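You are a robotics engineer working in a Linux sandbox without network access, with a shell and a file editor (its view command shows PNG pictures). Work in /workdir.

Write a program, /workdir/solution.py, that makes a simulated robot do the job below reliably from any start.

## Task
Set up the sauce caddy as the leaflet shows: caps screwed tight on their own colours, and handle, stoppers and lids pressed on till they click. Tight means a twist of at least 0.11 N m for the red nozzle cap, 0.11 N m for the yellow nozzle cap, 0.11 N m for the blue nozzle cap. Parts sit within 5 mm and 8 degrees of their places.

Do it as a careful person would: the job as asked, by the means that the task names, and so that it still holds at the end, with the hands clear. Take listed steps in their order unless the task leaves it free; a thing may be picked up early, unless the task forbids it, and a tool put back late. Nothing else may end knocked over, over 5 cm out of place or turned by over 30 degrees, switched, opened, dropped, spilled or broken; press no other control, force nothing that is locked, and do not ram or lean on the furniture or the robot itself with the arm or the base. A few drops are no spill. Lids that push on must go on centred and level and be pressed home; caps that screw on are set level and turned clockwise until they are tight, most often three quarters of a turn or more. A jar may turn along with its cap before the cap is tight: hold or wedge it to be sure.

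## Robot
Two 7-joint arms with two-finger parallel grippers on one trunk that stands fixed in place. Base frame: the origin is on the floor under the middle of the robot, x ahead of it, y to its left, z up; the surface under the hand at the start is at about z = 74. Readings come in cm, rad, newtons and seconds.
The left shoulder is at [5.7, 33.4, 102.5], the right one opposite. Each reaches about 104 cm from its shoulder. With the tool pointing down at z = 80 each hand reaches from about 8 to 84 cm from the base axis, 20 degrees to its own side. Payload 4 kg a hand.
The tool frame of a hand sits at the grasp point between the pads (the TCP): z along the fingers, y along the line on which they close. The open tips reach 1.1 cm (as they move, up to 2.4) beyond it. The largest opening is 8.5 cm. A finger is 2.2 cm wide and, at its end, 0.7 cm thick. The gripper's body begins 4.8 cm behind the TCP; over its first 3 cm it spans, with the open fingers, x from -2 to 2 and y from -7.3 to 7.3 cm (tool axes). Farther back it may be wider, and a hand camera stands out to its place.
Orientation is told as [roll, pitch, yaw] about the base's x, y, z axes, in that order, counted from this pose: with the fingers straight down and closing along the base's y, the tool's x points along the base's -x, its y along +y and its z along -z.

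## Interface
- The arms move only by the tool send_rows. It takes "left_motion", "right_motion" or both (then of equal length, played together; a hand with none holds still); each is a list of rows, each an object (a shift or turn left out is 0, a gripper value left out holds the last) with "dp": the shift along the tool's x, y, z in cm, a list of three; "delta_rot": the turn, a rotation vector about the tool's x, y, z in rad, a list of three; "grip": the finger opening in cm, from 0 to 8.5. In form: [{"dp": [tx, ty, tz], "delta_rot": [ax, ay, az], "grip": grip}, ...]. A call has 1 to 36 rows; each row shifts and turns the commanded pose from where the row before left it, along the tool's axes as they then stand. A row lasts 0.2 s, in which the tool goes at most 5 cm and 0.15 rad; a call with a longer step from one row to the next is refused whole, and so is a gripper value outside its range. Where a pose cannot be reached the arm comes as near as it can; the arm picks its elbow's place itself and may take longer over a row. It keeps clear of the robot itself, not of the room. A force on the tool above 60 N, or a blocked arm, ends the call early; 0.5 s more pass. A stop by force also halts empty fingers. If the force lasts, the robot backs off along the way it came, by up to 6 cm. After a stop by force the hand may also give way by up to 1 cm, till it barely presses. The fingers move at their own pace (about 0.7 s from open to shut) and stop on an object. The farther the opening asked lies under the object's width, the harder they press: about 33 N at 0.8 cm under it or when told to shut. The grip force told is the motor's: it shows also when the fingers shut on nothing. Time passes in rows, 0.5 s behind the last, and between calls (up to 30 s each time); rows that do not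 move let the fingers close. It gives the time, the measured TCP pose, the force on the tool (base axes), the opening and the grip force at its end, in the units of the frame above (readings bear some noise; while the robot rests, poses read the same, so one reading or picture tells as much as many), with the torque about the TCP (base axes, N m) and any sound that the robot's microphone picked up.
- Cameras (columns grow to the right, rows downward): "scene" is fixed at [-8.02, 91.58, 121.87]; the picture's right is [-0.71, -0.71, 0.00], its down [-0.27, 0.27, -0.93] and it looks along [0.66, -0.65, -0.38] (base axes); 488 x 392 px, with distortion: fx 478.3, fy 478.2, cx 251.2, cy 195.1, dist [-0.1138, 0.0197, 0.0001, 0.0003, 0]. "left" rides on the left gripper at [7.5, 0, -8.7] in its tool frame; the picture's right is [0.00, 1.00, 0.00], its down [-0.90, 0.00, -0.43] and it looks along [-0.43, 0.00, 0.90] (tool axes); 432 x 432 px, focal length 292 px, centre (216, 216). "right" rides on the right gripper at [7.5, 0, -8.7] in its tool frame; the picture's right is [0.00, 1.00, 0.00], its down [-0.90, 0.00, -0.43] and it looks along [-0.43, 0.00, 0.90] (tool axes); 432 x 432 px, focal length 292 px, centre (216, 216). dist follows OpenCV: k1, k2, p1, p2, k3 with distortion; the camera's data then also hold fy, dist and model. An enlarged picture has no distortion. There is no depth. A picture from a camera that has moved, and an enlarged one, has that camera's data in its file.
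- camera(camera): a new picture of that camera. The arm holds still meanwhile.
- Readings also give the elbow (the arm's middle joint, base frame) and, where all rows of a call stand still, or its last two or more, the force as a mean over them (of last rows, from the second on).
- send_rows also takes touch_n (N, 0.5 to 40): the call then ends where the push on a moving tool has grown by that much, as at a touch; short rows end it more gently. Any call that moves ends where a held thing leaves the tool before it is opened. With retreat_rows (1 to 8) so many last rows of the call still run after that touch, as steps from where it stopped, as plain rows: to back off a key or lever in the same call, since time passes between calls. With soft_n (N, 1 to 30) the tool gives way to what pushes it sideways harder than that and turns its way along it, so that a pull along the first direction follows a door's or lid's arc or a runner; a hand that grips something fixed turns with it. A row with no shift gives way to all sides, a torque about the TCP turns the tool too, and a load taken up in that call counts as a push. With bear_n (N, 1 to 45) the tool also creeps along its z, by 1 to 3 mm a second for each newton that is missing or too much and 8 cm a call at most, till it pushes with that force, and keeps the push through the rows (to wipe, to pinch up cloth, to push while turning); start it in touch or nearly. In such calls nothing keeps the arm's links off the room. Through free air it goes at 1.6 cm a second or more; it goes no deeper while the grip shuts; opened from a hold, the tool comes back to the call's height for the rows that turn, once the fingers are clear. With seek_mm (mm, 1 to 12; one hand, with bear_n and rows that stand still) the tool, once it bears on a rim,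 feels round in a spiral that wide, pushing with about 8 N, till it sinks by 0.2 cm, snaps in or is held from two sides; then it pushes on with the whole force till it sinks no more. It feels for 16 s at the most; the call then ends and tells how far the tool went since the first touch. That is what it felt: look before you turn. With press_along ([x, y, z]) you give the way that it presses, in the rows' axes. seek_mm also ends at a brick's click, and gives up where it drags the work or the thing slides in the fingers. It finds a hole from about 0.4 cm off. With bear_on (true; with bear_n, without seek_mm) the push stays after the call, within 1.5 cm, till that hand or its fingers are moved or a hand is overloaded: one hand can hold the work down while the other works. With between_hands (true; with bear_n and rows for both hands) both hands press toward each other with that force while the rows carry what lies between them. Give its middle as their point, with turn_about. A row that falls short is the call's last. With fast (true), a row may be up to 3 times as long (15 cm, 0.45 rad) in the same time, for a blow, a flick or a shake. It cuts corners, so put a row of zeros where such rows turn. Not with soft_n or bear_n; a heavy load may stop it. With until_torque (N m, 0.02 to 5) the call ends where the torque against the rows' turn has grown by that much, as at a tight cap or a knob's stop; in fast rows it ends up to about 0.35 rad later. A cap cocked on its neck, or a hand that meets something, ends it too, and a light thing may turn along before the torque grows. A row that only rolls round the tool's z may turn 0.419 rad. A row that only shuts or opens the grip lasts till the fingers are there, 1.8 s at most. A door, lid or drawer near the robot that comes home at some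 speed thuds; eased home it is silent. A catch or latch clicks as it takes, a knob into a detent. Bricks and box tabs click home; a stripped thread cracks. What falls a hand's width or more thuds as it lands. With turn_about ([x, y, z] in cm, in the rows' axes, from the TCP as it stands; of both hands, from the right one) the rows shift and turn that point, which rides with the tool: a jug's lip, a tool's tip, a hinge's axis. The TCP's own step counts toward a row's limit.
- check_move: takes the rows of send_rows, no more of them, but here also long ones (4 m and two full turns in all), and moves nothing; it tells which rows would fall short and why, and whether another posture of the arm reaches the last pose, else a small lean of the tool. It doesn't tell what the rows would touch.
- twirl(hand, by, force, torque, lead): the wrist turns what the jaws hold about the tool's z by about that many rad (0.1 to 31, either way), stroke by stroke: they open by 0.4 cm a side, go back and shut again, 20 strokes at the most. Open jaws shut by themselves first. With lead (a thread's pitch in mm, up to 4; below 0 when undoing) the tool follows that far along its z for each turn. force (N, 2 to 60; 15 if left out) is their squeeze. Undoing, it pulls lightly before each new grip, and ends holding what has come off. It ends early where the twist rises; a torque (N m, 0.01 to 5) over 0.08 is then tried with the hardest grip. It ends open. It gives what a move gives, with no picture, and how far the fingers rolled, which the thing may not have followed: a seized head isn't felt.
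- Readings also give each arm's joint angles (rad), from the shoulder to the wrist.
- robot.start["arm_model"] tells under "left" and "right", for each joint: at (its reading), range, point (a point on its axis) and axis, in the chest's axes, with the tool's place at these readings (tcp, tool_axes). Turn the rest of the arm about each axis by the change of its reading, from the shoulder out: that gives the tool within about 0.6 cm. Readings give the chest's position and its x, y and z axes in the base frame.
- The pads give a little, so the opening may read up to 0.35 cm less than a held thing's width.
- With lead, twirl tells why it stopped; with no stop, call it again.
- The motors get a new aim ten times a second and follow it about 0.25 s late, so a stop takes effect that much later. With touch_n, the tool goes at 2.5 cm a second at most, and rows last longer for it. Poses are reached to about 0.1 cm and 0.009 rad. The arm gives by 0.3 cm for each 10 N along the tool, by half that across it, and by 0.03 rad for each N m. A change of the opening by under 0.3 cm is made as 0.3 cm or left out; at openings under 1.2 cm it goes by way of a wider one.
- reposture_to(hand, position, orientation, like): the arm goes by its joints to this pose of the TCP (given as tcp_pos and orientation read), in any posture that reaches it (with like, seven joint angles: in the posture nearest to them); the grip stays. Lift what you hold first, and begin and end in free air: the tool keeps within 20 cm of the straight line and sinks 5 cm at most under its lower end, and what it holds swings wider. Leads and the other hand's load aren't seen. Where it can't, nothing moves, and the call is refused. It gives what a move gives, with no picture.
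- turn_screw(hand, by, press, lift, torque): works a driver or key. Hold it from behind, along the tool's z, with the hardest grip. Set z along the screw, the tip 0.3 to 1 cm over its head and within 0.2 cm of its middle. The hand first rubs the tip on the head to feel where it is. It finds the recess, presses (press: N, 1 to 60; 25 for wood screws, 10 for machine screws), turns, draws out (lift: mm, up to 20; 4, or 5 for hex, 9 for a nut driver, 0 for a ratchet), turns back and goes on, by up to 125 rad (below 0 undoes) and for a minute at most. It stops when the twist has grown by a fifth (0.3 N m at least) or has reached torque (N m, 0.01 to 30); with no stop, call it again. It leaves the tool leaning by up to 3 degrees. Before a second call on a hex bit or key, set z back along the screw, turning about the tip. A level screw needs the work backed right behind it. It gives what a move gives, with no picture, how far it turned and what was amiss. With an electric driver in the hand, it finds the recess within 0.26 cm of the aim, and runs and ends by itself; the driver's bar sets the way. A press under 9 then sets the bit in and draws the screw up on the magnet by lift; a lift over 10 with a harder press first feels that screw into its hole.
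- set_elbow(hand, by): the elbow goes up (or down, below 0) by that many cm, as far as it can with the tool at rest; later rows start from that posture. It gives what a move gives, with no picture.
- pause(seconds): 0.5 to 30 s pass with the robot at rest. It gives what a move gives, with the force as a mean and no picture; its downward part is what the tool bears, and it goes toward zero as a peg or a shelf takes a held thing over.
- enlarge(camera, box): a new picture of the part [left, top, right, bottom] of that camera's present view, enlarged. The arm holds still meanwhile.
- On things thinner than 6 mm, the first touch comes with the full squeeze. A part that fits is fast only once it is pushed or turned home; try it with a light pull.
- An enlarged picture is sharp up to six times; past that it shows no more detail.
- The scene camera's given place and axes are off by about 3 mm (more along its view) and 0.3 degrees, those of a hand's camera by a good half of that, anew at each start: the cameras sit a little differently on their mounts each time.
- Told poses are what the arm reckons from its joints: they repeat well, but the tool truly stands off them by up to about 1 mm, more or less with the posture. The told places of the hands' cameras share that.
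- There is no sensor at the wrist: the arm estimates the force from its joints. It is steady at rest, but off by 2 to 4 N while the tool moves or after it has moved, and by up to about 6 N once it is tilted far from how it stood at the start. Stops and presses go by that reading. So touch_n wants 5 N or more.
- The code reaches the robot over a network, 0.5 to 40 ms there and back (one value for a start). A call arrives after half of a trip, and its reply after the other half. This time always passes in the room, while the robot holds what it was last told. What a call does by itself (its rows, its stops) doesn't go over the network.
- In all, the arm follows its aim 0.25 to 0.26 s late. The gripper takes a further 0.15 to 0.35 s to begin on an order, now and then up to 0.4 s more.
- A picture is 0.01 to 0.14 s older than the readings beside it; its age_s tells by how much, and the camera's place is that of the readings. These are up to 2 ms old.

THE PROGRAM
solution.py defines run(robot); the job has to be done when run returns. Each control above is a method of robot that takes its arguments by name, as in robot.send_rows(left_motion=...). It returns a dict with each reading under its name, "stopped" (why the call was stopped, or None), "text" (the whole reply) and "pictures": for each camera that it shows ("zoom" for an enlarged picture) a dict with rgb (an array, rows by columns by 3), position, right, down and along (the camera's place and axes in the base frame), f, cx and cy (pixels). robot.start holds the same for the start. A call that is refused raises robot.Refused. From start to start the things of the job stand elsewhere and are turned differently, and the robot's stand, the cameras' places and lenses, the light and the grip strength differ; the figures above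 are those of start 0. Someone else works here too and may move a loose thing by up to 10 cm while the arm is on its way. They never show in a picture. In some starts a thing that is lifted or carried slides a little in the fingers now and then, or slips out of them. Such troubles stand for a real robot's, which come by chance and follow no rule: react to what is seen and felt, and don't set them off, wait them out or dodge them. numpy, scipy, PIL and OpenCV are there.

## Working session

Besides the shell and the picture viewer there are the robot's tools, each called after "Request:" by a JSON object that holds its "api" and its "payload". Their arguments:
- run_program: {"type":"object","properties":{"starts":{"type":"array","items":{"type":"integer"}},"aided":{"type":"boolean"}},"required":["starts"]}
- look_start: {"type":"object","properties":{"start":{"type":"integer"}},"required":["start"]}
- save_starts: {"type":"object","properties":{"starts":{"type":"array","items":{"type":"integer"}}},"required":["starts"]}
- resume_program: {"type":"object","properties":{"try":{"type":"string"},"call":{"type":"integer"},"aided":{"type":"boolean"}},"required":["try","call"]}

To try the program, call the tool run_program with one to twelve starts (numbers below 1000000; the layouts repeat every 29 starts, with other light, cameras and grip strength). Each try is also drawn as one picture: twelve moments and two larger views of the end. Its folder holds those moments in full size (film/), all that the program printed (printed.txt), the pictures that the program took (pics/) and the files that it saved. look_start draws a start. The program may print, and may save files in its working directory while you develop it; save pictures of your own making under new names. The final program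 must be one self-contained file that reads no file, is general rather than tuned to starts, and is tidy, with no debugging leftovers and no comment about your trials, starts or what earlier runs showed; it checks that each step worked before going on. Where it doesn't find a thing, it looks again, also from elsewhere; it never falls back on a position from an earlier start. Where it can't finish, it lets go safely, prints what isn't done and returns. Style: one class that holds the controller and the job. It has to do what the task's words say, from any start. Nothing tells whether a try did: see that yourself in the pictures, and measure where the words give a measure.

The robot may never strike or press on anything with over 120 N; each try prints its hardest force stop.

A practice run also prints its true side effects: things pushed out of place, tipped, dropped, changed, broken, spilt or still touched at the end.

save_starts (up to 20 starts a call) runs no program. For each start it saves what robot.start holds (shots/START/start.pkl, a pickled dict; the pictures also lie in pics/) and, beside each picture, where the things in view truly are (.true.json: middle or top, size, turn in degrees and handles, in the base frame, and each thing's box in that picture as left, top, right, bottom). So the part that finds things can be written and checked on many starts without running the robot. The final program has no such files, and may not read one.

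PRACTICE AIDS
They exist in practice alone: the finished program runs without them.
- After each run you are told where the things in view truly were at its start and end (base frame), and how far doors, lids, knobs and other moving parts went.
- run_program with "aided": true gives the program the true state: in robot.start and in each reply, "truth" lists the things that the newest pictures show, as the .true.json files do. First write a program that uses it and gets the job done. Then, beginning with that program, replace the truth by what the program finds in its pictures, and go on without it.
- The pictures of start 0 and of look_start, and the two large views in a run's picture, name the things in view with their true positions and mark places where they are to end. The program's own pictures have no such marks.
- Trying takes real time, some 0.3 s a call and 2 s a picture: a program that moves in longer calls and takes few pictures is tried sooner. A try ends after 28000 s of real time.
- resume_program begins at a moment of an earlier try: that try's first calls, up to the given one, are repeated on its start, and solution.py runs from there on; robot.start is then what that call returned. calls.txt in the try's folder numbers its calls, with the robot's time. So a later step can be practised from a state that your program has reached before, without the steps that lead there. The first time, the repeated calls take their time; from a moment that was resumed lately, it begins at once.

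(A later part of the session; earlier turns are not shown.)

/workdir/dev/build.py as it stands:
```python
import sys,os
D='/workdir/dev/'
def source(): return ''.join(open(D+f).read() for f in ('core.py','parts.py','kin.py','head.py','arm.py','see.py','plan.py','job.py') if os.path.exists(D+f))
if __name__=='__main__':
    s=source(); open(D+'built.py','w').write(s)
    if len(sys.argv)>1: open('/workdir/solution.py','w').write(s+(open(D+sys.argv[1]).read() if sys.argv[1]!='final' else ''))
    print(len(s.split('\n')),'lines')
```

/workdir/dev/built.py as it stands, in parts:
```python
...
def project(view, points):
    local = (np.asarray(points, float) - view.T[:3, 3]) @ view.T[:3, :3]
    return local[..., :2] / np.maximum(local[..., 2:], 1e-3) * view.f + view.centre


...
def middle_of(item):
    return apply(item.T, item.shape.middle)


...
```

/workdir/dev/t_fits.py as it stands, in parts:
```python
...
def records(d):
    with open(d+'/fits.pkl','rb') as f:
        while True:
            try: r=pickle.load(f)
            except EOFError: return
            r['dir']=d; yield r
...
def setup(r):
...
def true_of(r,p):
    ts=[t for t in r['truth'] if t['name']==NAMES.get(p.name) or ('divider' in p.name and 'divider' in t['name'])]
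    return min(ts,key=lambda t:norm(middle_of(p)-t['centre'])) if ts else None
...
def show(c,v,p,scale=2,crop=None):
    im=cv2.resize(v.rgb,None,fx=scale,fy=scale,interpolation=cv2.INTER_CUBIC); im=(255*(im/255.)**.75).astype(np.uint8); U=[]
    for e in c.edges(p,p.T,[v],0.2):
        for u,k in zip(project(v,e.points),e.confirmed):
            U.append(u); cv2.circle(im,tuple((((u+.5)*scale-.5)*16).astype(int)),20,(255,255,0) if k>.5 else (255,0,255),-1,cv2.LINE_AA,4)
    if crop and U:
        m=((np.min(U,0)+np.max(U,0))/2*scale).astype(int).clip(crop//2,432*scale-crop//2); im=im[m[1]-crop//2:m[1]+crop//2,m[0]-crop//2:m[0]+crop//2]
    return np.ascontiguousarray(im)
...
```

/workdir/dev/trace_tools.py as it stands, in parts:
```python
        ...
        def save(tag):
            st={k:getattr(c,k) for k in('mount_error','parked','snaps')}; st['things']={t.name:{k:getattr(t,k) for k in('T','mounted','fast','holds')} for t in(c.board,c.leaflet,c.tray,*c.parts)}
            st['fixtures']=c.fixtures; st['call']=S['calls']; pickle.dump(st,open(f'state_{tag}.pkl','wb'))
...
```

```bash
cd /workdir && python3 dev/build.py && cat > /tmp/lid.py <<'E'
import sys; sys.path.insert(0,'/workdir/dev')
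from t_fits import *
import glob
ims=[]
for d in sorted(glob.glob('/workdir/runs/023_start*'))+sorted(glob.glob('/workdir/runs/019_start*')):
    n={}
    for r in records(d):
        if r['kind']=='refit' and 'lid' in r['arg']:
            c,v,p=setup(r)
            if 'lid' not in p.name: continue
            t=true_of(r,p); key=(p.name,t and t['tilt']>90, tuple((p.T[:2,3]/2).round()))
            if key in n: continue
            n[key]=1
            u=project(v,middle_of(p)).astype(int).clip(60,372); im=cv2.resize(v.rgb[u[1]-60:u[1]+60,u[0]-60:u[0]+60],(200,200),interpolation=cv2.INTER_CUBIC)
            cv2.putText(im,f"{d[-2:]}:{r['call']} {t and t['tilt']}",(2,14),0,.5,(255,0,0),1); ims.append(im)
print(len(ims))
while len(ims)%8: ims.append(ims[0]*0)
dv.Image.fromarray(np.vstack([np.hstack(ims[i:i+8]) for i in range(0,len(ims),8)])).save('/tmp/lids.png')
E
OMP_NUM_THREADS=1 python3 /tmp/lid.py
```

```text
1829 lines
16
```

View /tmp/lids.png

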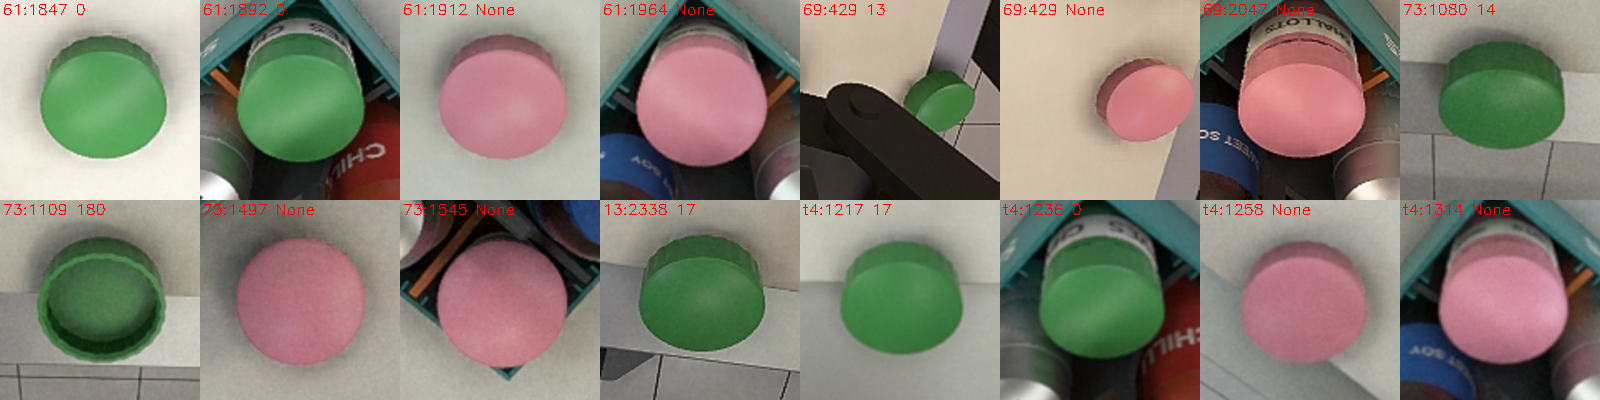

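```bash
cd /workdir && python3 dev/rep.py runs/023_start58 | cut -c1-250 | head -42
```

```text
== runs/023_start58   END 1954.1815903186798 1785.4
6 [] #6 CHECK left hand would fall short: row 7 (row 7: joint 6, 7 at its end (1 is at the shoulder); short by 4.3 cm and 0.035 rad; another posture of the arm reaches the last pose)
10 [] > reposture left [61.00 10.00 105.00|t0 y14] @8s
62 [left divider] DROP left divider h8.3 tilt-0.02
64 [left divider] #64 send_ r n4  t108 [76.55 -21.04 90.15|t2 y102] w0.0 F[1.3, 0.3, 1.3] e118 stopped in row 4 (right hand): the held thing left the tool; the commanded pose is now the measured
64 [left divider] ! bring RuntimeError('the left divider slipped out of the hand')
64 [left divider] > recover False @129s
67 [left divider] > relocate left divider False @131s
80 [left divider] = next_move {hand=right width=3.62 opening=5.32 tilt=1.02 tool=[75.57 -26.93 77.48|t4 y-79] local=[5.70 1.71 0.35|t58 y90] cost=9.40 goal=None} 6.8s
88 [left divider] #88 send_ r n11 {'touch_n': 10} t156 [76.15 -26.70 78.09|t3 y-78] w5.32 F[0.0, -1.1, 0.9] e113 stopped in row 11 (right hand): the force on the tool changed by as much as was asked; the commanded
88 [left divider] ! pick RuntimeError('the fingers met something at the left divider')
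88 [left divider] ! bring RuntimeError('the fingers met something at the left divider')
88 [left divider] > recover False @186s
91 [left divider] > relocate left divider True @188s
148 [left divider] = next_move {hand=right width=3.62 opening=5.32 tilt=1.02 tool=[75.62 -26.86 77.37|t4 y-79] local=[5.70 1.71 0.35|t58 y90] cost=10.39 goal=None} 8.5s
156 [left divider] #156 send_ r n11 {'touch_n': 10} t263 [76.25 -26.88 78.01|t3 y-79] w5.36 F[-1.0, -0.5, 0.2] e113 stopped in row 11 (right hand): the force on the tool changed by as much as was asked; the commanded
156 [left divider] ! pick RuntimeError('the fingers met something at the left divider')
156 [left divider] ! bring RuntimeError('the fingers met something at the left divider')
156 [left divider] > recover False @296s
159 [left divider] > relocate left divider True @298s
216 [left divider] = refit left divider True m0.85 [72.75 -21.65 74.93|t62 y11] err -0.02,-0.02,-0.02 t62/116
216 [left divider] = check_ends left divider FLIPPED err -0.02,-0.02,-0.02 t118/116
216 [left divider] = next_move {hand=right width=3.62 opening=5.32 tilt=1.02 tool=[75.61 -26.90 77.30|t3 y-79] local=[5.70 1.71 0.35|t58 y90] cost=11.16 goal=None} 9.3s
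224 [left divider] #224 send_ r n11 {'touch_n': 10} t371 [76.21 -26.84 78.10|t3 y-78] w5.36 F[1.2, -0.4, 0.9] e113 stopped in row 11 (right hand): the force on the tool changed by as much as was asked; the commanded
224 [left divider] ! pick RuntimeError('the fingers met something at the left divider')
224 [left divider] ! bring RuntimeError('the fingers met something at the left divider')
224 [left divider] > recover False @416s
227 [left divider] > relocate left divider True @419s
284 [left divider] = next_move {hand=right width=3.62 opening=5.32 tilt=1.02 tool=[75.65 -26.86 77.39|t4 y-79] local=[5.70 1.71 0.35|t58 y90] cost=10.92 goal=None} 10.5s
292 [left divider] #292 send_ r n11 {'touch_n': 10} t479 [76.18 -26.81 78.09|t2 y-78] w5.32 F[0.2, 0.3, 0.6] e113 stopped in row 11 (right hand): the force on the tool changed by as much as was asked; the commanded
292 [left divider] ! pick RuntimeError('the fingers met something at the left divider')
292 [left divider] ! bring RuntimeError('the fingers met something at the left divider')
292 [left divider] > recover False @524s
329 [handle] DROP handle h3.6 tilt0.02
335 [handle] ! bring RuntimeError('TEST')
335 [handle] > recover False @600s
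338 [handle] > relocate handle False @602s
350 [handle] = next_move {hand=right width=4.04 opening=5.74 tilt=1.42 tool=[71.25 -7.75 79.38|t5 y-70] local=[-7.45 -1.98 1.67|t81 y-90] cost=6.73 goal=None} 1.0s
354 [handle] = refit left divider False m0.10 [76.18 -20.96 76.82|t62 y-168] err 0.14,0.30,-0.41 t118/78
354 [handle] > relocate left divider @633s
364 [handle] = next_move {hand=right width=3.96 opening=5.66 tilt=1.22 tool=[71.02 -7.81 79.16|t6 y-71] local=[-7.45 -1.88 0.92|t70 y-90] cost=6.59 goal=None} 1.0s
375 [handle] ! pick RuntimeError('the fingers missed the handle')
```

```bash
cd /workdir && sed -n '/^ *#76 /,/^ *#92 /p' runs/023_start58/log.txt | cut -c1-200; cat > /tmp/v.py <<'E'
import sys; sys.path.insert(0,'/workdir/dev')
from t_fits import *
ims=[]
for a in sys.argv[1:]:
    d,cs=a.split(':'); cs=[int(x) for x in cs.split(',')]; seen=set()
    for r in records('/workdir/runs/'+d):
        if r['call'] in cs and r['call'] not in seen:
            seen.add(r['call']); c,v,p=setup(r); im=show(c,v,p,2,500); cv2.putText(im,f"{d[-2:]}:{r['call']} {p.name}",(2,14),0,.5,(255,0,0),1); ims.append(cv2.resize(im,(500,500)))
        if r['call']>max(cs): break
n=min(len(ims),3)
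while len(ims)%n: ims.append(ims[0]*0)
dv.Image.fromarray(np.vstack([np.hstack(ims[i:i+n]) for i in range(0,len(ims),n)])).save('/tmp/v.png')
E
OMP_NUM_THREADS=1 python3 /tmp/v.py 023_start58:80,86,354
```

```text
    #76 send_ r n15  t126 [80.45 -19.67 104.93|t19 y-161] w8.53 F[1.4, -0.1, -1.0] e125 q3,5,6,7=[0.0, -0.0, 1.5, 0.2] 
    #77 camera
    > identify tray (view,view,view) @146s
      = seek tray q0.55 None NONE 0.0s
    = identify False 0.0s
    > identify left divider (view,view,view) @146s
      = seek left divider q0.92 [76.20 -20.96 76.96|t62 y-168] err -0.03,0.00,0.12 t118/116 1.7s
    = identify True 1.7s
  > bring left divider @148s
    #79 send_ r n27  t134 [68.52 -31.63 95.06|t0 y60] w8.53 F[0.6, 1.0, -0.2] e130 q3,5,6,7=[0.4, -0.3, 1.4, -2.0] 
    #80 camera
    = refit left divider True m0.96 [76.13 -21.02 76.94|t62 y-169] err -0.10,-0.07,0.10 t118/116 
    = check_ends left divider kept err -0.10,-0.07,0.10 t118/116
    = next_move {hand=right width=3.62 opening=5.32 tilt=1.02 tool=[75.57 -26.93 77.48|t4 y-79] local=[5.70 1.71 0.35|t58 y90] cost=9.40 goal=None} 6.8s
    > pick left divider {hand=right width=3.62 opening=5.32 tilt=1.02 tool=[75.57 -26.93 77.48|t4 y-79] local=[5.70 1.71 0.35|t58 y90] cost=9.40 goal=None} @163s
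      #81 send_ r n1  t142 [68.51 -31.63 95.05|t0 y60] w5.32 F[0.5, 1.1, -0.4] e130 q3,5,6,7=[0.4, -0.3, 1.4, -2.0] 
      #83 send_ r n36  t150 [76.03 -26.77 88.48|t1 y-79] w5.32 F[0.7, -0.7, 0.0] e118 q3,5,6,7=[-0.2, 0.2, 1.6, 1.6] 
      #85 send_ r n2  t151 [76.03 -26.80 85.42|t2 y-79] w5.32 F[0.6, -0.6, 1.1] e115 q3,5,6,7=[-0.2, 0.2, 1.6, 1.6] 
      #86 camera
      = refit left divider True m0.95 [76.20 -20.90 76.91|t62 y-168] err -0.04,0.06,0.07 t118/116 
      #88 send_ r n11 {'touch_n': 10} t156 [76.15 -26.70 78.09|t3 y-78] w5.32 F[0.0, -1.1, 0.9] e113 q3,5,6,7=[-0.2, 0.2, 1.5, 1.6] stopped in row 11 (right hand): the force on the tool changed by as 
    ! pick RuntimeError('the fingers met something at the left divider')
  ! bring RuntimeError('the fingers met something at the left divider')
  > recover False @186s
    #89 send_ r n1  t157 [76.15 -26.70 78.11|t3 y-78] w5.92 F[0.3, -0.7, -0.1] e113 q3,5,6,7=[-0.2, 0.2, 1.5, 1.6] 
    #91 send_ r n6  t158 [76.43 -26.70 84.13|t2 y-78] w5.92 F[0.7, -0.3, 0.1] e114 q3,5,6,7=[-0.2, 0.2, 1.6, 1.7] 
  > relocate left divider True @188s
    #92 send_ r n1  t160 [76.43 -26.71 84.14|t2 y-78] w8.53 F[0.7, -0.4, 0.2] e114 q3,5,6,7=[-0.2, 0.2, 1.6, 1.7] 
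```

View /tmp/v.png

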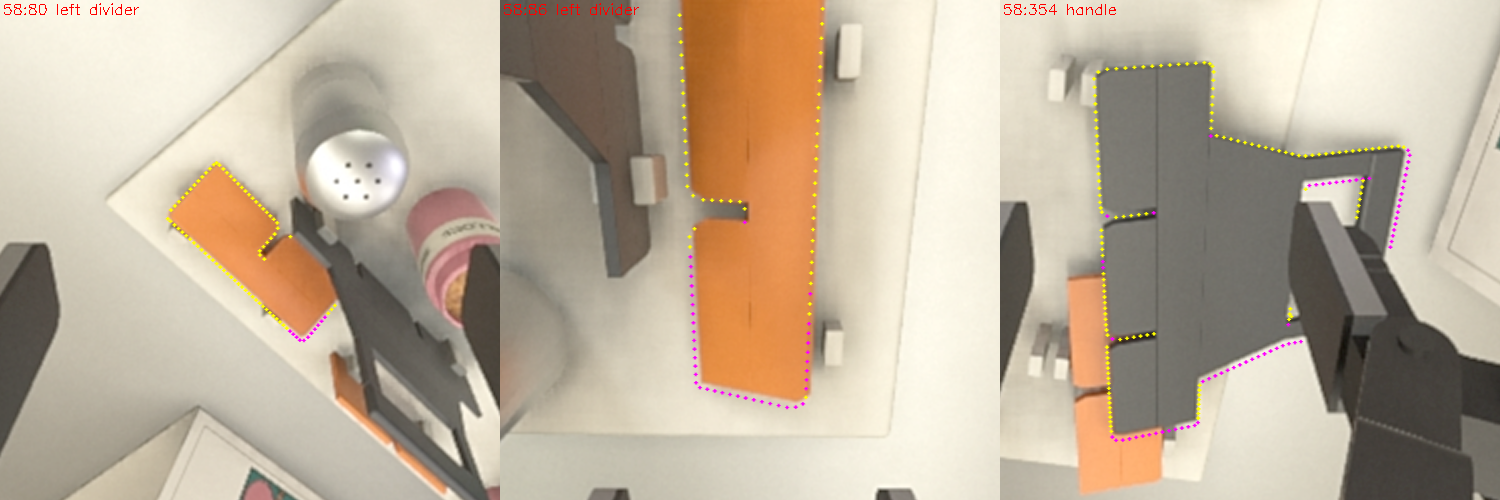

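```bash
cd /workdir && python3 dev/rep.py runs/023_start63 | cut -c1-170 | grep "yellow cap" | head -24; grep -n "seek peanut\|identify peanut" runs/023_start63/log.txt | cut -c1-150 | tail -12;  python3 dev/rep.py runs/023_start61 | cut -c1-220 | grep -B8 -m1 "finds no way"
```

```text
369 [yellow cap] DROP yellow cap h8.9 tilt-0.04
374 [yellow cap] #374 send_ l n1  t531 [46.30 2.31 88.79|t2 y17] w5.28 F[-2.3, 0.8, 0.5] e134 heard: thud
375 [yellow cap] ! bring RuntimeError('TEST')
375 [yellow cap] > recover False @752s
378 [yellow cap] > relocate yellow cap False @754s
442 [yellow cap] DROP peanut bottle h9.9 tilt0.00
447 [yellow cap] #447 send_ l n1  t630 [61.26 1.39 103.27|t1 y179] w5.25 F[-3.2, 0.9, -0.6] e129 heard: thud
448 [yellow cap] ! screw RuntimeError('TEST')
448 [yellow cap] > recover False @934s
448 [yellow cap] > relocate peanut bottle True @934s
547 [yellow cap] ! relocate RuntimeError('the peanut bottle is nowhere to be seen')
547 [yellow cap] > recover False @1116s
547 [yellow cap] > relocate peanut bottle True @1116s
644 [yellow cap] ! relocate RuntimeError('the peanut bottle is nowhere to be seen')
644 [yellow cap] > recover False @1317s
644 [yellow cap] > relocate peanut bottle True @1317s
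741 [yellow cap] ! relocate RuntimeError('the peanut bottle is nowhere to be seen')
741 [yellow cap] > recover False @1480s
537:    > identify peanut bottle <15> @1003s
538:      = seek peanut bottle q0.55 None NONE 16.8s
573:    > identify peanut bottle <27> @1098s
574:      = seek peanut bottle q0.55 None NONE 18.1s
616:    > identify peanut bottle <15> @1190s
617:      = seek peanut bottle q0.55 None NONE 31.2s
650:    > identify peanut bottle <27> @1301s
651:      = seek peanut bottle q0.55 None NONE 15.5s
693:    > identify peanut bottle <15> @1393s
694:      = seek peanut bottle q0.55 None NONE 15.2s
727:    > identify peanut bottle <27> @1463s
728:      = seek peanut bottle q0.55 None NONE 16.7s
385 [chilli bottle] DROP chilli bottle h12.6 tilt0.02
390 [chilli bottle] #390 send_ l n1  t591 [40.54 61.73 92.12|t58 y108] w6.12 F[3.6, 0.9, -0.2] e124 heard: thud
391 [chilli bottle] ! bring RuntimeError('TEST')
391 [chilli bottle] > recover False @870s
394 [chilli bottle] > relocate chilli bottle False @873s
408 [chilli bottle] = next_move {hand=left width=4.96 opening=6.66 tilt=0.55 tool=[38.83 66.14 76.96|t59 y108] local=[4.49 0.00 8.25|t32 y0] cost=5.92 goal=[59.64 16.06 75.26|t0 y15]} 6.1s
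409 [chilli bottle] > reposture left [37.42 72.85 81.07|t59 y108] @902s
413 [chilli bottle] #413 CHECK left hand would fall short: row 23 (row 23: joint 6 at its end (1 is at the shoulder); short by 2.5 cm and 0.0 rad; another posture of the arm reaches the last pose)
417 [chilli bottle] ! pick RuntimeError('the left hand finds no way to its goal')
```

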